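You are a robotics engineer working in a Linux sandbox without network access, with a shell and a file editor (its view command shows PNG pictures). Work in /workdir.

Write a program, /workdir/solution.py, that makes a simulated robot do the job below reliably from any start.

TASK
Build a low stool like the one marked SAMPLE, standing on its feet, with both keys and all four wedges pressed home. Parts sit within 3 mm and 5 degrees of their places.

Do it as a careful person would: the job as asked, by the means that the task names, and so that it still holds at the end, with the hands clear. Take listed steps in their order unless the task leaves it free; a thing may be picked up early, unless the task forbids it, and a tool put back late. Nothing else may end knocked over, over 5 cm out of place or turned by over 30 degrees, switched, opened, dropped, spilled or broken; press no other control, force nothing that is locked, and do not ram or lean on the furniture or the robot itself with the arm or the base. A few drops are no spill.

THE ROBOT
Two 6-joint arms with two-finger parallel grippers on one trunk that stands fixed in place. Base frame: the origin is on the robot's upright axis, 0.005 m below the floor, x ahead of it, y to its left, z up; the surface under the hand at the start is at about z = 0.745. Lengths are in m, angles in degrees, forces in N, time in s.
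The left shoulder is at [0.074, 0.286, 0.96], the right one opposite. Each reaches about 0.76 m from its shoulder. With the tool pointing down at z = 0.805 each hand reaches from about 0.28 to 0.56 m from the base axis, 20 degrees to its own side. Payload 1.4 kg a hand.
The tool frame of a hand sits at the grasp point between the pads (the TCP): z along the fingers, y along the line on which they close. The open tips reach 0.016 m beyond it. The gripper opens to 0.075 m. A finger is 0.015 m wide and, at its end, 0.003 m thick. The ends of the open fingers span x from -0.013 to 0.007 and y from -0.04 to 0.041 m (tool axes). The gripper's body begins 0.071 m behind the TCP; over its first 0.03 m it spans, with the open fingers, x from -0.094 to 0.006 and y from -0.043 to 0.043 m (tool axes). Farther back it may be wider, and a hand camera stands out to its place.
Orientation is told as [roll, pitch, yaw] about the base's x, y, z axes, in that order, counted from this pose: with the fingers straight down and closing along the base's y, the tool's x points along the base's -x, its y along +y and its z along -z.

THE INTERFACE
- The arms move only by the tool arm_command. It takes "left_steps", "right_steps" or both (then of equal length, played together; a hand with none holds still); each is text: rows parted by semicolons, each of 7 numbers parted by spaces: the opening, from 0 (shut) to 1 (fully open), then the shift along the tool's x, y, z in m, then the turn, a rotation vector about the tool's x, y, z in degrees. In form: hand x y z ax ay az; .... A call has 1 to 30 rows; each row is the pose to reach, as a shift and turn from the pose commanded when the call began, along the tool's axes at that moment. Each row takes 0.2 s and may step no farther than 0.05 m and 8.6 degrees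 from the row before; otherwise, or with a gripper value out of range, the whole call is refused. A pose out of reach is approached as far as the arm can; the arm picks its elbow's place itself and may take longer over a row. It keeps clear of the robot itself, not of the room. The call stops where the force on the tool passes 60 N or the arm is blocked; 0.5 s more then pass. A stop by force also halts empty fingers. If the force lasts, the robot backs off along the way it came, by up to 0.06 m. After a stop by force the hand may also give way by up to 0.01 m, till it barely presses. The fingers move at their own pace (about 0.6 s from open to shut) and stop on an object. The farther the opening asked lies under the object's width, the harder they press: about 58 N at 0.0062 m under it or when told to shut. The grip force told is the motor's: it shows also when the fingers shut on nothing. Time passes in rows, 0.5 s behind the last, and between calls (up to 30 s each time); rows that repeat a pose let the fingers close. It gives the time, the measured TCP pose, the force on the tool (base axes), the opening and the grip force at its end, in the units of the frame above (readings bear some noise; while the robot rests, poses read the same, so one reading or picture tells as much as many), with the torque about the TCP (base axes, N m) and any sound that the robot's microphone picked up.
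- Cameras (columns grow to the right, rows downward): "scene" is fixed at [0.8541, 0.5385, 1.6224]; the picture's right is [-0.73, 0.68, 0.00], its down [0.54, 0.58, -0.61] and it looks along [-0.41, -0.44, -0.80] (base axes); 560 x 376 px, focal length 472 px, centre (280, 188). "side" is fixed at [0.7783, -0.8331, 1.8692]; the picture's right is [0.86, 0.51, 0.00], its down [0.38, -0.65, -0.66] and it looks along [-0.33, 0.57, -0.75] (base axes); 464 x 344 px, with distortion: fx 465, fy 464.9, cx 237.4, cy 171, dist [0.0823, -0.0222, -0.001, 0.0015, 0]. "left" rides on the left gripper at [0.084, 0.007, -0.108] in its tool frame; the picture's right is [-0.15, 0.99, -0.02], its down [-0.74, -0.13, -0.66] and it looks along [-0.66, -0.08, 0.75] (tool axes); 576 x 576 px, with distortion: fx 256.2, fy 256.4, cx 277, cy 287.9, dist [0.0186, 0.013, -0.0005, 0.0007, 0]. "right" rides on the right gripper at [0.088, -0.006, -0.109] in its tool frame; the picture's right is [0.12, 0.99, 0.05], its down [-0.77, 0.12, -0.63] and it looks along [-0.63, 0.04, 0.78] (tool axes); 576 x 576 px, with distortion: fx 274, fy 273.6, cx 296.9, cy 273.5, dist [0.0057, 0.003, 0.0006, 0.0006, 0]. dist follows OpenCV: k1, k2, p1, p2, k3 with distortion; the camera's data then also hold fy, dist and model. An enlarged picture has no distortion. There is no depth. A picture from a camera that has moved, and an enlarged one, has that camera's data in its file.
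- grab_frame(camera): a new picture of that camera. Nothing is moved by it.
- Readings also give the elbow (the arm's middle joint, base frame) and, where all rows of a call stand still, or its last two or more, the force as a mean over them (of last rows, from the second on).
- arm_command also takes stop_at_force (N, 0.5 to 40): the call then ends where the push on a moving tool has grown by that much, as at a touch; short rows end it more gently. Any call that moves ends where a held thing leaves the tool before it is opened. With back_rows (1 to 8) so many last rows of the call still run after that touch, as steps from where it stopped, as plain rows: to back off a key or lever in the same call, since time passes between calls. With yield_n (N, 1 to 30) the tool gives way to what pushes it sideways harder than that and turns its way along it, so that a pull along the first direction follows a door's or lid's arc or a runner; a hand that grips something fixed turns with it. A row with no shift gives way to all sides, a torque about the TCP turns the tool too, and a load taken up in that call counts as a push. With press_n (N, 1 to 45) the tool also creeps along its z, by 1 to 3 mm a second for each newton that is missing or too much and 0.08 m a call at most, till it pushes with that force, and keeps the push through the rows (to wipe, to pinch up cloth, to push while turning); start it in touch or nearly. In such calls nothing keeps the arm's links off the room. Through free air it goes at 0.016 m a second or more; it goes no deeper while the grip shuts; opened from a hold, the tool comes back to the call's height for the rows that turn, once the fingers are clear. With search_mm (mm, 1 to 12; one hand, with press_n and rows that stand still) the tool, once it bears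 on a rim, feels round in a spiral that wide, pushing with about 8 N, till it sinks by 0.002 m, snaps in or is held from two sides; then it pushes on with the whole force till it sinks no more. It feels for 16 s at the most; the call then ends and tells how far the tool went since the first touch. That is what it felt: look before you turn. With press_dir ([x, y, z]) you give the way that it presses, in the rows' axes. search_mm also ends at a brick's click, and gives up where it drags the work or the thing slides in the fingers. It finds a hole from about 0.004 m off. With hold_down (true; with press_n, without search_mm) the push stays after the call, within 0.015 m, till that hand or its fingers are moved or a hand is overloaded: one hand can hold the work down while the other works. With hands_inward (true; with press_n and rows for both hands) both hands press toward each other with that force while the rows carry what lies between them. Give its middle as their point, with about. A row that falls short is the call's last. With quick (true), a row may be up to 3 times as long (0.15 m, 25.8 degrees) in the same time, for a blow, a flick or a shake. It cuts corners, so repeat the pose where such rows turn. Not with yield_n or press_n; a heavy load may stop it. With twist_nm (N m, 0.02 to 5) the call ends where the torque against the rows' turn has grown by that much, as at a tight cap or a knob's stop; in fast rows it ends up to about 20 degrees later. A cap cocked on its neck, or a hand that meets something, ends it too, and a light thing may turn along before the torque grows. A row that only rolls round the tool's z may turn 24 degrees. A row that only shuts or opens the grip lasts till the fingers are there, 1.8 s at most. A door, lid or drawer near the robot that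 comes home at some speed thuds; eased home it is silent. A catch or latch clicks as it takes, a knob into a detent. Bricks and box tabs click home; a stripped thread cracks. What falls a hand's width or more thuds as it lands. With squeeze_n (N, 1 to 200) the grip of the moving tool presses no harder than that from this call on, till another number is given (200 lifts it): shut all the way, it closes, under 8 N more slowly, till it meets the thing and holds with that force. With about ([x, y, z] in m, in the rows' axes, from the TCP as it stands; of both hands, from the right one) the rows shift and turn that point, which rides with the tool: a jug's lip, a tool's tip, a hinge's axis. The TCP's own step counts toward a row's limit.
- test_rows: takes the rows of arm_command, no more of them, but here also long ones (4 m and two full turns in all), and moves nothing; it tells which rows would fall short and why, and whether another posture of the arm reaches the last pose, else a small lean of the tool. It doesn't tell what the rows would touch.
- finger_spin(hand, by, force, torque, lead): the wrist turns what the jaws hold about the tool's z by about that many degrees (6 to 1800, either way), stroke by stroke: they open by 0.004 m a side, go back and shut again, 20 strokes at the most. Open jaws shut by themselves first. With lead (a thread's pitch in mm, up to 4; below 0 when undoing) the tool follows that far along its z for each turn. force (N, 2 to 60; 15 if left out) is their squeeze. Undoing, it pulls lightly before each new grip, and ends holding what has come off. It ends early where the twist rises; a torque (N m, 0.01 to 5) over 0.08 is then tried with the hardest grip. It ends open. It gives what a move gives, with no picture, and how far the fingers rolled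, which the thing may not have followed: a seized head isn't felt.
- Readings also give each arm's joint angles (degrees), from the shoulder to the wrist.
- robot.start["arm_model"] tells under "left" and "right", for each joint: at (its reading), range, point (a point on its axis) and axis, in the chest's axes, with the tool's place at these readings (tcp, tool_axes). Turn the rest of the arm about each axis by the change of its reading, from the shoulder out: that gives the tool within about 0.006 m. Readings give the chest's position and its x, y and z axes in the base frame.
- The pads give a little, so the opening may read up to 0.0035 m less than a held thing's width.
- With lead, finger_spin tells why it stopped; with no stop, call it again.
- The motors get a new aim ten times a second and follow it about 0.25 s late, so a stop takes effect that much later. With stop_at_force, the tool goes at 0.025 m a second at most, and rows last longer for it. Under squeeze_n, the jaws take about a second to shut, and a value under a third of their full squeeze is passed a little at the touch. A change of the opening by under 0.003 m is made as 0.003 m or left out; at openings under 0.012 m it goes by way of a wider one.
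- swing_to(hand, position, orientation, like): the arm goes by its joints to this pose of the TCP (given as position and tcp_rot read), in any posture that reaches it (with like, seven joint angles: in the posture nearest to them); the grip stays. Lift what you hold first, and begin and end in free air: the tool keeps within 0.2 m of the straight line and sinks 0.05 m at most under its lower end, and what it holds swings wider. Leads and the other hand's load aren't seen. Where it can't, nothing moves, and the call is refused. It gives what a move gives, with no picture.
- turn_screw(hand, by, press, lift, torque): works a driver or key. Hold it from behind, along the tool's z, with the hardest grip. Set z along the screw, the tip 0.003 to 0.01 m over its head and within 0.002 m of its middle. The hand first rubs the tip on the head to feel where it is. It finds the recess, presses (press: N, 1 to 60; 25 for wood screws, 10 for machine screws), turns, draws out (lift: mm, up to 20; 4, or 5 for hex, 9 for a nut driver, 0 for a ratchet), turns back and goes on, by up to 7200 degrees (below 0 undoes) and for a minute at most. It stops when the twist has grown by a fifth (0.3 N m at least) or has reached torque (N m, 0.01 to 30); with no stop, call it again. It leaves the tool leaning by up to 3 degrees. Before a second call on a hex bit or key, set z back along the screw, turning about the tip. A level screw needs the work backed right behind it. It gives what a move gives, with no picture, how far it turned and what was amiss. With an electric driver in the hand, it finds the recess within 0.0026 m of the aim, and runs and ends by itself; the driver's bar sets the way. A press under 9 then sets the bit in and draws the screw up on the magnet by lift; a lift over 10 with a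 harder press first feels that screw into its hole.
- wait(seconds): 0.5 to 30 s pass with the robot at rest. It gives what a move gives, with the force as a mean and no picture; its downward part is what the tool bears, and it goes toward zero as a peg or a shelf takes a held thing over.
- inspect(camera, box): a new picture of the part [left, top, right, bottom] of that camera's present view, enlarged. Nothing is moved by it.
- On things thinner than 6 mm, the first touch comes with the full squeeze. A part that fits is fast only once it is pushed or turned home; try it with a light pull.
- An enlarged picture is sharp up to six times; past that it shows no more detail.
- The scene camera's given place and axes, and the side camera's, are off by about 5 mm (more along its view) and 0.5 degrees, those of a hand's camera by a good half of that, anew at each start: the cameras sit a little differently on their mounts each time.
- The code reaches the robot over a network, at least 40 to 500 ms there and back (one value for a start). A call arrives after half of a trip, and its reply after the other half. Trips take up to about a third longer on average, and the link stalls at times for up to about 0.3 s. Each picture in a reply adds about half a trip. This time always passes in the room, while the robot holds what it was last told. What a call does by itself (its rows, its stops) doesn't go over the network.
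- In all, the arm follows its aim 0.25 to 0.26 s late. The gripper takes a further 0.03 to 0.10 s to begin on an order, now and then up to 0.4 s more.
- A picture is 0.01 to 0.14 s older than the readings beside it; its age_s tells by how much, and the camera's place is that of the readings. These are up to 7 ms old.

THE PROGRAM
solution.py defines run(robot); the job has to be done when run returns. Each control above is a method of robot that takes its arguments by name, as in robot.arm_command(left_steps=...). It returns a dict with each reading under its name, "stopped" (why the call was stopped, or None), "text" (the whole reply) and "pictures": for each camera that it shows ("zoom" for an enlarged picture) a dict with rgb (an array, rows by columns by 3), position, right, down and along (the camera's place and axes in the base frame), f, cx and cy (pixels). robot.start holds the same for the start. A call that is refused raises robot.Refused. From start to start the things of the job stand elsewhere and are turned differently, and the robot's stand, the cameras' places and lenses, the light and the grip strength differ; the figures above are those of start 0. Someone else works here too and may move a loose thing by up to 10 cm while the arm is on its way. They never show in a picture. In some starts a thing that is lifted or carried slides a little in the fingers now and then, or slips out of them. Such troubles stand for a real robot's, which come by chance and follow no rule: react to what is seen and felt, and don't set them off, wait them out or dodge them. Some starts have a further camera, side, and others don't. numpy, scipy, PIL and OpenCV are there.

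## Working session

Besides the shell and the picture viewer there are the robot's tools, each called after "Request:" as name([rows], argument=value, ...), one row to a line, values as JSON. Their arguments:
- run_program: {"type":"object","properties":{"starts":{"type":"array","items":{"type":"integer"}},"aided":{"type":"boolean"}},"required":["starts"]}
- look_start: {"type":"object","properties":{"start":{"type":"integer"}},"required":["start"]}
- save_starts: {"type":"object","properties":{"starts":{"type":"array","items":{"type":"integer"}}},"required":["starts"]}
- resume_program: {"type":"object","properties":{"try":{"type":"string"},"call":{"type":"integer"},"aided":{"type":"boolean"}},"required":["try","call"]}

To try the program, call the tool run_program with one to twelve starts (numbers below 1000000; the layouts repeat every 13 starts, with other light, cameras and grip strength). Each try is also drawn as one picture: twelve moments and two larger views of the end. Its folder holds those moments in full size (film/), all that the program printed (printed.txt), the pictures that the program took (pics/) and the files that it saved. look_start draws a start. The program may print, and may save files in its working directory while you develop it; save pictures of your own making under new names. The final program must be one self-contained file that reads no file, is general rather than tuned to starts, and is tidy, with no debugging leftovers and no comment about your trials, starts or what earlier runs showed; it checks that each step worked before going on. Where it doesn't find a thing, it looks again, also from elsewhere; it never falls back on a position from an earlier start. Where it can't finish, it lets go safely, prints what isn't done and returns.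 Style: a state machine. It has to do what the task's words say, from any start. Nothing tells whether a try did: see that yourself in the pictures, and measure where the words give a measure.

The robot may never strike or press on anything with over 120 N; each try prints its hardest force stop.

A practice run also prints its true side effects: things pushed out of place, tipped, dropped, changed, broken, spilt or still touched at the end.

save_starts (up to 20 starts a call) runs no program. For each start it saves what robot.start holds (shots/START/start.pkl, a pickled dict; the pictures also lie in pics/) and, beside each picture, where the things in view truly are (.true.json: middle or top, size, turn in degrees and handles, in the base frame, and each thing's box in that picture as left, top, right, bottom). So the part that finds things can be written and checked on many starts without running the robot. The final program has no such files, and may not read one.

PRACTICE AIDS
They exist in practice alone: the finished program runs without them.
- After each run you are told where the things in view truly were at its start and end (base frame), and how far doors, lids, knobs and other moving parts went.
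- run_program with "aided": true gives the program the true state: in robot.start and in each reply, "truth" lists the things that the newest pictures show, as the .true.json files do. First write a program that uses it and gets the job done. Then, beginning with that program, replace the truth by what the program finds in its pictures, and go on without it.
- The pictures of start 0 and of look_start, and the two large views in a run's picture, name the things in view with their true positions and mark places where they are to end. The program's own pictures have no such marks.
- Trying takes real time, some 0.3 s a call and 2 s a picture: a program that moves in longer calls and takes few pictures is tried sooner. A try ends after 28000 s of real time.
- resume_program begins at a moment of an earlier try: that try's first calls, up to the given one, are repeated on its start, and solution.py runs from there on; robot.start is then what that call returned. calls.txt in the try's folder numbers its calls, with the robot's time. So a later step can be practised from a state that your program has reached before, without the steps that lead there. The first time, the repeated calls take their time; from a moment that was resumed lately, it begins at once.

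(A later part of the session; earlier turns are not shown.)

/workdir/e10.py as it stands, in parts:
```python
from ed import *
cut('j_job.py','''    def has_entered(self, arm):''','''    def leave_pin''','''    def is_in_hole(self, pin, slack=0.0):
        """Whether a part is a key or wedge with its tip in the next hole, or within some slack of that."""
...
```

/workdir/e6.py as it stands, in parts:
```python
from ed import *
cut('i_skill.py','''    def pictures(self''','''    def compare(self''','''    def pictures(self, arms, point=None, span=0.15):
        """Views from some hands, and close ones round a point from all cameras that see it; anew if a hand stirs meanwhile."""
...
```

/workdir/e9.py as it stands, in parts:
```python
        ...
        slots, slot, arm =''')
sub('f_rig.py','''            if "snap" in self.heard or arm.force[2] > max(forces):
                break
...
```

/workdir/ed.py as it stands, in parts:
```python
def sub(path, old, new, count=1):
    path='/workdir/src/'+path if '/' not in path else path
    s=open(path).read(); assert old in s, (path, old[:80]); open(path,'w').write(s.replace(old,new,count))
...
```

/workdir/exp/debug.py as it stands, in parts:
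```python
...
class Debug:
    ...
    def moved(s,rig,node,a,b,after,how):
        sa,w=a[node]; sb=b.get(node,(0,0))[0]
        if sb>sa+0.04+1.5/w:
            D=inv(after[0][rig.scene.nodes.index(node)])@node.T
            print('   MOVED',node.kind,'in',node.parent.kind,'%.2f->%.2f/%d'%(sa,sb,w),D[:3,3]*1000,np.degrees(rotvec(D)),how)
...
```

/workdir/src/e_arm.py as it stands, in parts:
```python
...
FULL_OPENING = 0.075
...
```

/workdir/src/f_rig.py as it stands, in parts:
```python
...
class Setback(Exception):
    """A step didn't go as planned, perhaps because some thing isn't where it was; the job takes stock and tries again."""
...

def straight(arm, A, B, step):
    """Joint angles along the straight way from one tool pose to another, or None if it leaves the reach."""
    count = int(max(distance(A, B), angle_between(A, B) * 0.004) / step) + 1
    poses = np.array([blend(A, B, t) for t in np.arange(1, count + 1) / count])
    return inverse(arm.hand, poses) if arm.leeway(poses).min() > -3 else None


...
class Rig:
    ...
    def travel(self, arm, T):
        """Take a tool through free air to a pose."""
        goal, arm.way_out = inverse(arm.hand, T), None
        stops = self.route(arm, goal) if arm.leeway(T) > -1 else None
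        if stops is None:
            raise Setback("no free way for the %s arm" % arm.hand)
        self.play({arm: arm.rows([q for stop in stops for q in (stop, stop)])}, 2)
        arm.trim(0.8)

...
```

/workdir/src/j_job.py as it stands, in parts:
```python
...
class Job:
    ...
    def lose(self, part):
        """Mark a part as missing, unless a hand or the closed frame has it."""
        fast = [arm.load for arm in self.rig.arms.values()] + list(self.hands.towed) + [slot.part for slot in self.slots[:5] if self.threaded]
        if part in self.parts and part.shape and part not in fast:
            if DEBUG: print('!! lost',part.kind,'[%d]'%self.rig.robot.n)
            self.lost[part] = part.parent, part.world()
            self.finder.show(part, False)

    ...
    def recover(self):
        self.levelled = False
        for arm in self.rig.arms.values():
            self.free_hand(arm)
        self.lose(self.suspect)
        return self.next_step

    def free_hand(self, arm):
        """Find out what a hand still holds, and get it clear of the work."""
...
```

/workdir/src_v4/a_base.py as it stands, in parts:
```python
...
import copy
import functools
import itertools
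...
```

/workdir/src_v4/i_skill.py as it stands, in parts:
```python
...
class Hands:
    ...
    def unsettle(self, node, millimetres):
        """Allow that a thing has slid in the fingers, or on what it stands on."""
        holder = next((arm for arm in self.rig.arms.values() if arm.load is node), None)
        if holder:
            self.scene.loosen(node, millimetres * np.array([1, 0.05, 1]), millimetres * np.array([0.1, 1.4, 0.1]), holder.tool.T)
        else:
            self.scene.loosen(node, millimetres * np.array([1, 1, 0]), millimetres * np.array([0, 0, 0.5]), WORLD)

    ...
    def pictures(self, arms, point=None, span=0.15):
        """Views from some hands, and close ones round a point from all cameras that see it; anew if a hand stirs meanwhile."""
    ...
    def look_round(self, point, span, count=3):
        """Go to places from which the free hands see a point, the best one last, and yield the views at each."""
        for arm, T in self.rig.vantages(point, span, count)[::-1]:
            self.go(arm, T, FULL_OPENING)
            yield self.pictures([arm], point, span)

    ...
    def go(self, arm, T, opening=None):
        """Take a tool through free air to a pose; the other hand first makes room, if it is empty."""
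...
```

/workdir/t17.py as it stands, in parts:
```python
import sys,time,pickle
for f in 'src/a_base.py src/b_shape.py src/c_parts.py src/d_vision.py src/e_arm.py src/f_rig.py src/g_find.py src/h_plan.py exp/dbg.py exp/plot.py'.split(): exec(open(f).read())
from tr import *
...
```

Request:
run_program(starts=[0,1,3,5,6,8], aided=true)

```text
start 0: the program ran to its end; ended at 445 s after 353 calls; force stops 0; side effects: none; picture: runs/046_start0/film.png
truly, at the start (base frame, m): stool stretcher middle [0.498, -0.254, 0.767], turned 179.0 degrees; stool end middle [0.473, -0.36, 0.822], turned -96.0 degrees; stool foot middle [0.365, 0.092, 0.757], turned -157.0 degrees; seat board middle [0.44, -0.082, 0.754], turned 40.0 degrees; tusk key middle [0.341, -0.376, 0.78], turned -96.0 degrees; stool end middle [0.465, -0.439, 0.822], turned -96.0 degrees; stool foot middle [0.546, 0.133, 0.757], turned 173.0 degrees; seat board middle [0.358, 0.399, 0.754], turned 81.0 degrees; tusk key middle [0.334, -0.435, 0.78], turned -96.0 degrees; tenon wedge middle [0.291, -0.324, 0.771], turned -96.0 degrees; tenon wedge middle [0.286, -0.371, 0.771], turned -96.0 degrees; tenon wedge middle [0.281, -0.418, 0.771], turned -96.0 degrees; tenon wedge middle [0.276, -0.466, 0.771], turned -96.0 degrees
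truly, at the end (base frame, m): stool stretcher middle [0.369, -0.04, 0.807], turned -89.0 degrees; stool end middle [0.592, -0.122, 0.755], turned 150.0 degrees; stool foot middle [0.366, 0.065, 0.758], turned -89.0 degrees; seat board middle [0.52, -0.515, 0.754], turned 1.0 degrees; tusk key middle [0.341, -0.376, 0.78], turned -96.0 degrees; stool end middle [0.367, 0.056, 0.826], turned -89.0 degrees; stool foot middle [0.368, -0.186, 0.757], turned -89.0 degrees; seat board middle [0.358, 0.399, 0.754], turned 81.0 degrees; tusk key middle [0.334, -0.435, 0.78], turned -96.0 degrees; tenon wedge middle [0.291, -0.324, 0.771], turned -96.0 degrees; tenon wedge middle [0.286, -0.371, 0.771], turned -96.0 degrees; tenon wedge middle [0.281, -0.418, 0.771], turned -96.0 degrees; tenon wedge middle [0.276, -0.466, 0.771], turned -96.0 degrees
!! CASE 2 travel 0.4;5 travel 0.5
!! INJECT 2 end travel 0.4 height 89 [99]
!! [101] injected ['set_end', 'carry', 'go'] ['end']
!! lost end [106]
!! found end moved 107 turned 116 up [-100.    0.    0.] low 0 [129]
!! [225] no end can be brought to its place ['shift_part'] ['end']
!! [241] no end can be brought to its place ['shift_part'] ['end']
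!! [257] no end can be brought to its place ['shift_part'] ['end']
!! [274] no end can be brought to its place ['shift_part'] ['end']
!! [291] no end can be brought to its place ['shift_part'] ['end']
!! [312] no end can be brought to its place ['shift_part'] ['end']
!! [329] no end can be brought to its place ['shift_part'] ['end']
Not done; not built in: end, key, key, board, board, wedge, wedge, wedge, wedge; not in its place: foot, end, stretcher.

start 1: the program ran to its end; ended at 631 s after 484 calls; force stops 0; side effects: none; picture: runs/046_start1/film.png
truly, at the start (base frame, m): stool stretcher middle [0.504, -0.264, 0.759], turned -7.0 degrees; stool end middle [0.541, -0.368, 0.812], turned -95.0 degrees; stool foot middle [0.591, -0.017, 0.75], turned 129.0 degrees; seat board middle [0.538, 0.144, 0.747], turned 3.0 degrees; tusk key middle [0.407, -0.385, 0.772], turned -95.0 degrees; stool end middle [0.534, -0.443, 0.812], turned -95.0 degrees; stool foot middle [0.631, 0.421, 0.75], turned 98.0 degrees; seat board middle [0.588, 0.245, 0.747], turned 165.0 degrees; tusk key middle [0.402, -0.441, 0.772], turned -95.0 degrees; tenon wedge middle [0.36, -0.336, 0.763], turned -95.0 degrees; tenon wedge middle [0.356, -0.381, 0.763], turned -95.0 degrees; tenon wedge middle [0.351, -0.426, 0.763], turned -95.0 degrees; tenon wedge middle [0.347, -0.471, 0.763], turned -95.0 degrees
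truly, at the end (base frame, m): stool stretcher middle [0.432, -0.113, 0.811], turned 88.0 degrees; stool end middle [0.434, -0.023, 0.814], turned -92.0 degrees; stool foot middle [0.434, -0.024, 0.75], turned 88.0 degrees; seat board middle [0.538, 0.144, 0.747], turned 3.0 degrees; tusk key middle [0.435, -0.007, 0.824], turned 88.0 degrees; stool end middle [0.428, -0.202, 0.814], turned 88.0 degrees; stool foot middle [0.428, -0.202, 0.75], turned 88.0 degrees; seat board middle [0.588, 0.245, 0.747], turned 165.0 degrees; tusk key middle [0.402, -0.441, 0.772], turned -95.0 degrees; tenon wedge middle [0.36, -0.336, 0.763], turned -95.0 degrees; tenon wedge middle [0.356, -0.381, 0.763], turned -95.0 degrees; tenon wedge middle [0.351, -0.426, 0.763], turned -95.0 degrees; tenon wedge middle [0.347, -0.471, 0.763], turned -95.0 degrees; sample stool middle [0.775, -0.018, 0.82], turned -133.0 degrees
!! CASE 2 lift 1.0;3 lift 1.0;5 lift 1.0
!! INJECT 2 end lift 1.0 height 47 [95]
!! [97] injected ['fetch_part', 'fetch', 'glide'] ['end']
!! lost end [102]
!! found end moved 0 turned 0 up [ -0.1   0.  100. ] low 4 [128]
!! INJECT 3 stretcher lift 1.0 height 44 [177]
!! [179] injected ['fetch_part', 'fetch', 'glide'] ['end', 'stretcher']
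!! lost stretcher [187]
!! found stretcher moved 4 turned 7 up [ -0.  -0. 100.] low -0 [195]
!! INJECT 5 key lift 1.0 height 48 [323]
!! [325] injected ['fetch_part', 'fetch', 'glide'] ['key']
!! lost key [330]
!! found key moved 1 turned 0 up [  0.2   0.1 100. ] low 4 [353]
!! recovered [484]

start 3: the program ran to its end; ended at 452 s after 315 calls; force stops 0; side effects: none; picture: runs/046_start3/film.png
truly, at the start (base frame, m): stool stretcher middle [0.446, 0.048, 0.755], turned -151.0 degrees; stool end middle [0.485, -0.203, 0.808], turned -94.0 degrees; stool foot middle [0.546, 0.198, 0.745], turned -137.0 degrees; seat board middle [0.441, 0.336, 0.743], turned -4.0 degrees; tusk key middle [0.352, -0.223, 0.768], turned -94.0 degrees; stool end middle [0.48, -0.279, 0.808], turned -94.0 degrees; stool foot middle [0.512, 0.515, 0.745], turned 66.0 degrees; seat board middle [0.441, 0.434, 0.743], turned 174.0 degrees; tusk key middle [0.349, -0.281, 0.768], turned -94.0 degrees; tenon wedge middle [0.303, -0.175, 0.759], turned -94.0 degrees; tenon wedge middle [0.3, -0.221, 0.759], turned -94.0 degrees; tenon wedge middle [0.297, -0.267, 0.759], turned -94.0 degrees; tenon wedge middle [0.294, -0.312, 0.759], turned -94.0 degrees
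truly, at the end (base frame, m): stool stretcher middle [0.407, -0.166, 0.745], turned -91.0 degrees; stool end middle [0.349, 0.155, 0.81], turned -90.0 degrees; stool foot middle [0.313, -0.07, 0.745], turned -79.0 degrees; seat board middle [0.441, 0.336, 0.743], turned -4.0 degrees; tusk key middle [0.353, -0.224, 0.768], turned -94.0 degrees; stool end middle [0.481, -0.278, 0.808], turned -94.0 degrees; stool foot middle [0.349, 0.154, 0.745], turned 90.0 degrees; seat board middle [0.441, 0.434, 0.743], turned 174.0 degrees; tusk key middle [0.349, -0.281, 0.768], turned -93.0 degrees; tenon wedge middle [0.303, -0.175, 0.759], turned -94.0 degrees; tenon wedge middle [0.3, -0.221, 0.759], turned -94.0 degrees; tenon wedge middle [0.297, -0.267, 0.759], turned -94.0 degrees; tenon wedge middle [0.294, -0.312, 0.759], turned -94.0 degrees
!! CASE 3 travel 0.5;5 lineup 1.0
!! INJECT 3 stretcher travel 0.5 height 172 [136]
!! [138] injected ['fit_stretcher', 'carry', 'go'] ['end', 'stretcher']
!! lost stretcher [147]
!! [160] no free way for the right arm ['search', 'search_near', 'look_round'] ['end']
!! found stretcher moved 94 turned 43 up [  0.   0. 100.] low -0 [178]
!! [187] the stretcher isn't where it should be ['shift_part', 'move', 'fetch'] []
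!! lost stretcher [192]
!! found stretcher moved 30 turned 90 up [  -0.  -100.    -0.4] low 0 [215]
!! [234] no stretcher can be brought to its place ['shift_part'] []
!! [257] no stretcher can be brought to its place ['shift_part'] []
!! [280] no stretcher can be brought to its place ['shift_part'] []
!! [303] no stretcher can be brought to its place ['shift_part'] []
Not done; not built in: stretcher, end, key, key, board, board, wedge, wedge, wedge, wedge; not in its place: foot, foot, end.

start 5: the program ran to its end; ended at 743 s after 496 calls; force stops 0; side effects: none; picture: runs/046_start5/film.png
truly, at the start (base frame, m): stool stretcher middle [0.44, -0.108, 0.757], turned -17.0 degrees; stool end middle [0.493, -0.332, 0.81], turned -97.0 degrees; stool foot middle [0.463, 0.048, 0.748], turned 77.0 degrees; seat board middle [0.459, 0.22, 0.745], turned -4.0 degrees; tusk key middle [0.359, -0.345, 0.77], turned -97.0 degrees; stool end middle [0.484, -0.406, 0.81], turned -97.0 degrees; stool foot middle [0.369, 0.403, 0.748], turned -16.0 degrees; seat board middle [0.542, 0.289, 0.745], turned -3.0 degrees; tusk key middle [0.352, -0.401, 0.77], turned -97.0 degrees; tenon wedge middle [0.313, -0.295, 0.761], turned -97.0 degrees; tenon wedge middle [0.307, -0.34, 0.761], turned -97.0 degrees; tenon wedge middle [0.302, -0.384, 0.761], turned -97.0 degrees; tenon wedge middle [0.297, -0.429, 0.761], turned -97.0 degrees
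truly, at the end (base frame, m): stool stretcher middle [0.384, -0.114, 0.809], turned 91.0 degrees; stool end middle [0.382, -0.024, 0.812], turned -89.0 degrees; stool foot middle [0.381, -0.025, 0.748], turned 91.0 degrees; seat board middle [0.459, 0.22, 0.745], turned -4.0 degrees; tusk key middle [0.381, -0.009, 0.82], turned -89.0 degrees; stool end middle [0.386, -0.203, 0.812], turned -88.0 degrees; stool foot middle [0.386, -0.203, 0.748], turned -88.0 degrees; seat board middle [0.542, 0.289, 0.745], turned -3.0 degrees; tusk key middle [0.352, -0.401, 0.77], turned -97.0 degrees; tenon wedge middle [0.313, -0.295, 0.761], turned -97.0 degrees; tenon wedge middle [0.307, -0.34, 0.761], turned -97.0 degrees; tenon wedge middle [0.302, -0.384, 0.761], turned -97.0 degrees; tenon wedge middle [0.297, -0.429, 0.761], turned -97.0 degrees
!! CASE 0 travel 0.4;4 lift 0.9;5 stop 1.0
!! INJECT 0 foot travel 0.4 height 44 [62]
!! [64] injected ['clear_site', 'move', 'carry'] ['foot']
!! lost foot [67]
!! found foot moved 12 turned 7 up [ -0.  -0. 100.] low -0 [77]
!! INJECT 4 end lift 0.9 height 37 [224]
!! [226] injected ['fetch_part', 'fetch', 'glide'] ['end', 'end']
!! INJECT 5 key stop 1.0 height 85 [326]
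!! [326] injected ['start_pin', 'bring', 'glide'] ['key']
!! [354] the stretcher isn't where it should be ['start_pin', 'carry', 'examine'] ['key']
!! recovered [496]

start 6: the program ran to its end; ended at 499 s after 165 calls; force stops 0; side effects: none; picture: runs/046_start6/film.png
truly, at the start (base frame, m): stool stretcher middle [0.457, -0.335, 0.76], turned -17.0 degrees; stool end middle [0.434, -0.446, 0.814], turned -102.0 degrees; stool foot middle [0.495, -0.199, 0.75], turned 16.0 degrees; seat board middle [0.472, 0.014, 0.747], turned -7.0 degrees; tusk key middle [0.3, -0.449, 0.773], turned -102.0 degrees; stool end middle [0.419, -0.522, 0.814], turned -102.0 degrees; stool foot middle [0.532, 0.315, 0.75], turned 1.0 degrees; seat board middle [0.57, 0.122, 0.747], turned -11.0 degrees; tusk key middle [0.289, -0.505, 0.773], turned -102.0 degrees; tenon wedge middle [0.257, -0.393, 0.764], turned -102.0 degrees; tenon wedge middle [0.248, -0.439, 0.764], turned -102.0 degrees; tenon wedge middle [0.239, -0.484, 0.764], turned -102.0 degrees; tenon wedge middle [0.229, -0.53, 0.764], turned -102.0 degrees
truly, at the end (base frame, m): stool stretcher middle [0.457, -0.334, 0.76], turned -16.0 degrees; stool end middle [0.434, -0.446, 0.814], turned -102.0 degrees; stool foot middle [0.361, -0.213, 0.759], turned 106.0 degrees; seat board middle [0.475, -0.621, 0.747], turned -11.0 degrees; tusk key middle [0.3, -0.449, 0.773], turned -102.0 degrees; stool end middle [0.419, -0.522, 0.814], turned -102.0 degrees; stool foot middle [0.367, -0.044, 0.75], turned 80.0 degrees; seat board middle [0.57, 0.122, 0.747], turned -11.0 degrees; tusk key middle [0.289, -0.505, 0.773], turned -102.0 degrees; tenon wedge middle [0.257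, -0.393, 0.764], turned -102.0 degrees; tenon wedge middle [0.248, -0.439, 0.764], turned -102.0 degrees; tenon wedge middle [0.239, -0.484, 0.764], turned -102.0 degrees; tenon wedge middle [0.229, -0.53, 0.764], turned -102.0 degrees
!! CASE 1 travel 0.5;2 lineup 1.0;3 lineup 1.0
!! INJECT 1 foot travel 0.5 height 90 [80]
!! [82] injected ['clear_site', 'move', 'carry'] ['foot']
!! lost foot [87]
!! found foot moved 13 turned 97 up [100.  -0.  -0.] low 0 [110]
!! [112] the site can't be cleared ['clear_site'] []
!! [118] there is no place to build the stool ['choose_site'] []
!! [124] there is no place to build the stool ['choose_site'] []
!! [130] there is no place to build the stool ['choose_site'] []
!! [136] there is no place to build the stool ['choose_site'] []
!! [142] there is no place to build the stool ['choose_site'] []
!! [148] there is no place to build the stool ['choose_site'] []
!! [154] there is no place to build the stool ['choose_site'] []
!! [160] there is no place to build the stool ['choose_site'] []
Not done; not built in: foot, foot, end, stretcher, end, key, key, board, board, wedge, wedge, wedge, wedge.

start 8: the program ran to its end; ended at 628 s after 407 calls; force stops 0; side effects: none; picture: runs/046_start8/film.png
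truly, at the start (base frame, m): stool stretcher middle [0.503, 0.099, 0.756], turned 1.0 degrees; stool end middle [0.613, -0.252, 0.808], turned -86.0 degrees; stool foot middle [0.543, -0.023, 0.747], turned -147.0 degrees; seat board middle [0.621, 0.526, 0.744], turned -153.0 degrees; tusk key middle [0.484, -0.29, 0.769], turned -86.0 degrees; stool end middle [0.618, -0.327, 0.808], turned -86.0 degrees; stool foot middle [0.437, 0.168, 0.747], turned 99.0 degrees; seat board middle [0.496, 0.314, 0.744], turned -145.0 degrees; tusk key middle [0.487, -0.346, 0.769], turned -86.0 degrees; tenon wedge middle [0.429, -0.25, 0.76], turned -86.0 degrees; tenon wedge middle [0.432, -0.295, 0.76], turned -86.0 degrees; tenon wedge middle [0.435, -0.339, 0.76], turned -86.0 degrees; tenon wedge middle [0.439, -0.384, 0.76], turned -86.0 degrees
truly, at the end (base frame, m): stool stretcher middle [0.448, 0.01, 0.795], turned 90.0 degrees; stool end middle [0.448, 0.103, 0.816], turned -90.0 degrees; stool foot middle [0.447, 0.113, 0.748], turned -90.0 degrees; seat board middle [0.621, 0.526, 0.744], turned -153.0 degrees; tusk key middle [0.484, -0.29, 0.769], turned -86.0 degrees; stool end middle [0.678, -0.18, 0.794], turned -97.0 degrees; stool foot middle [0.441, -0.117, 0.747], turned 90.0 degrees; seat board middle [0.496, 0.314, 0.744], turned -145.0 degrees; tusk key middle [0.487, -0.346, 0.769], turned -86.0 degrees; tenon wedge middle [0.429, -0.25, 0.76], turned -86.0 degrees; tenon wedge middle [0.432, -0.295, 0.76], turned -86.0 degrees; tenon wedge middle [0.435, -0.339, 0.76], turned -86.0 degrees; tenon wedge middle [0.439, -0.384, 0.76], turned -86.0 degrees
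!! CASE 4 travel 0.6
!! [70] the foot isn't where it should be ['clear_site', 'move', 'fetch'] []
!! lost foot [74]
!! found foot moved 56 turned 0 up [  0.   0. 100.] low -0 [81]
!! INJECT 4 end travel 0.6 height 113 [202]
!! [204] injected ['set_end', 'carry', 'go'] ['end', 'end']
!! lost end [211]
!! [236] no free way for the right arm ['search', 'search_near', 'look_round'] ['end']
!! [270] no free way for the right arm ['search', 'search_near', 'look_round'] ['end']
!! found end moved 119 turned 95 up [  -0. -100.   -0.] low 0 [319]
!! [330] no end can be brought to its place ['shift_part'] ['end']
!! [346] no end can be brought to its place ['shift_part'] ['end']
!! [362] no end can be brought to its place ['shift_part'] ['end']
!! [378] no end can be brought to its place ['shift_part'] ['end']
Not done; not built in: end, key, key, board, board, wedge, wedge, wedge, wedge; not in its place: foot, end, stretcher.
```

```bash
cd /workdir && awk '/INJECT 5/{c=1} c' runs/046_start5/log.txt | head -24 | cut -c1-190; echo; awk '/found stretcher moved 94/{c=1} c' runs/046_start3/log.txt | head -18 | cut -c1-190; echo; grep -h -B3 ">>.*held thing left" runs/039_start{0,4,7,9}/log.txt | grep ">>.*held" | cut -c1-60
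```

```text
!! INJECT 5 key stop 1.0 height 85 [326]
Setback in start_pin: injected
!! [326] injected ['start_pin', 'bring', 'glide'] ['key']
STATE recover call 326 real 636 cpu 73 scale 0.941 floor 739.2
   seen [-1.3  6.3 -0.5]
   stirred
  look 86 [340] RLRcs stretcher 0.94/278 e[-1.5  0.5  2.3] z53.0 t0 | key 0.83/134 e[-2.1  0.7  2.7] z87.0 t10  l:chi1/0.4mm r:chi13/2.0mm   low: 
   seen [-2.6  1.9  1.2]
   MOVED key in right tool 0.45->0.65/107 [-0.8  0.5  0.2] [ 0.7 -0.2 -0.4] slid_down
   MOVED key in right tool 0.65->0.74/116 [0.2 0.  0. ] [-0.1 -0.1 -1.7] swivelled
  look 87 [346] RLRcs key 0.74/112 e[-1.3  2.4  1.9] z87.0 t12  l:chi18/1.0mm r:chi8/2.0mm   low: stretcher:0.08/273 foot:0.12/192 end:0.06/797 foot:0.15/44
STATE next_step call 346 real 685 cpu 79 scale 0.941 floor 739.0
  look 88 [348] cs     low: foot:0.31/21 foot:0.44/32 end:0.32/37
STATE start_pin call 348 real 694 cpu 79 scale 0.941 floor 739.0
   MOVED stretcher in stool 0.04->0.16/279 [ 0.  0. -0.] [-0.  0.  0.] shoved
  look 89 [354] RLRcs key 0.76/162 e[-1.9  0.9  2.5] z95.0 t6 | stretcher 0.16/281 e[0.4 5.8 3.3] z53.0 t0  l:chi1/0.3mm r:chi1/0.6mm   low: foot:0.11/168 end:0.05/844 foot:0.07/42
Setback in start_pin: the stretcher isn't where it should be
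!! [354] the stretcher isn't where it should be ['start_pin', 'carry', 'examine'] ['key']
STATE recover call 354 real 707 cpu 83 scale 0.941 floor 739.0
   seen [ 4.  -5.6  6.7]
   MOVED key in right tool 0.80->0.89/168 [ 0.  -0.3  0. ] [-0.3  0.2  0.9] shoved
  look 90 [363] RLRcs stretcher 0.94/328 e[-2.2  0.8  3.1] z53.0 t0 | key 0.89/169 e[-2.3  0.6  3. ] z93.0 t6  l:chi4/0.3mm r:chi5/1.1mm   low: 
   seen [-0.1  0.4  6.9]
  look 91 [368] RLRcs key 0.87/179 e[-2.4  0.6  3. ] z93.0 t6  l:chi0/0.0mm r:chi0/0.1mm   low: 

!! found stretcher moved 94 turned 43 up [  0.   0. 100.] low -0 [178]
STATE next_step call 178 real 276 cpu 51 scale 0.954 floor 736.0
  look 56 [180] cs     low: stretcher:0.21/68
   MOVED stretcher in bench 0.23->0.42/68 [-0. -0. -0.] [0. 0. 0.] shoved
  look 57 [180] cs stretcher 0.42/65 e[-12.7  -7.7  11.9] z0.0 t90    low: 
STATE fetch_part call 180 real 278 cpu 52 scale 0.954 floor 736.0
STATE shift_part call 180 real 280 cpu 54 scale 0.954 floor 736.0
  look 58 [184] L end 0.91/87 e[-0.5  1.1  2.3] z6.0 t0  l:chi4/1.0mm   low: stretcher:0.46/53
 PLAN stretcher right at [23.8  0.  19.1] close y tilt 8 to [ 519.4 -364.6  735.9] 4
  look 59 [187] R stretcher 0.27/105 e[-6.2 11.2 11.9] z0.0 t90  r:chi0/0.5mm   low: 
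Setback in shift_part: the stretcher isn't where it should be
!! [187] the stretcher isn't where it should be ['shift_part', 'move', 'fetch'] []
STATE recover call 187 real 294 cpu 56 scale 0.954 floor 735.9
!! lost stretcher [192]
STATE next_step call 192 real 298 cpu 56 scale 0.954 floor 735.9
  look 60 [194] cs     low: 
STATE search call 194 real 299 cpu 56 scale 0.954 floor 735.9
  look 61 [199] csLR   l:chi1/0.4mm r:chi3/0.9mm   low: 

   >> [75] stopped in row 5 (left hand): the held thing left
   >> [56] stopped in row 5 (left hand): the held thing left
   >> [93] stopped in row 6 (right hand): the held thing lef
   >> [76] stopped in row 6 (left hand): the held thing left
```

```bash
cd /workdir && cat > e11.py <<'EOF'
from ed import *
sub('f_rig.py','''def straight(arm''','''class NoWay(Setback):
    """An arm can't get to a pose without touching something, and hasn't moved."""


def straight(arm''')
sub('f_rig.py','raise Setback("no free way','raise NoWay("no free way')
sub('i_skill.py','''            self.go(arm, T, FULL_OPENING)
            yield self.pictures([arm], point, span)''','''            with contextlib.suppress(NoWay):
                self.go(arm, T, FULL_OPENING)
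                yield self.pictures([arm], point, span)''')
sub('a_base.py','import functools','import contextlib\nimport functools')
sub('j_job.py','''            self.free_hand(arm)
        self.lose(self.suspect)''','''            self.free_hand(arm)
        if self.closings:
            self.hands.unsettle(self.planner.stool, 5)
        self.lose(self.suspect)''')
EOF
python3 e11.py; ./mkd.sh ""; python3 lint.py; head -30 src/a_base.py; rm -rf src_v5; cp -r src src_v5
```

```text
unused var fit {'cams'}
import collections
import copy
import contextlib
import functools
import itertools
import math

import cv2
import numpy as np
from scipy.spatial import ConvexHull
from scipy.spatial.transform import Rotation

# ----------------------------------------------------------------------------
# Poses (4 x 4 matrices) and arm kinematics
# ----------------------------------------------------------------------------

HANDS = ("left", "right")
X, Y, Z = np.eye(3)
DOWN = np.diag([-1.0, 1.0, -1.0])


def rot(axis, degrees):
    return Rotation.from_rotvec(np.radians(degrees) * np.asarray(axis, float)).as_matrix()


def pose(p=(0, 0, 0), R=None):
    T = np.eye(4)
    T[:3, 3] = p
    if R is not None:
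        T[:3, :3] = R
```

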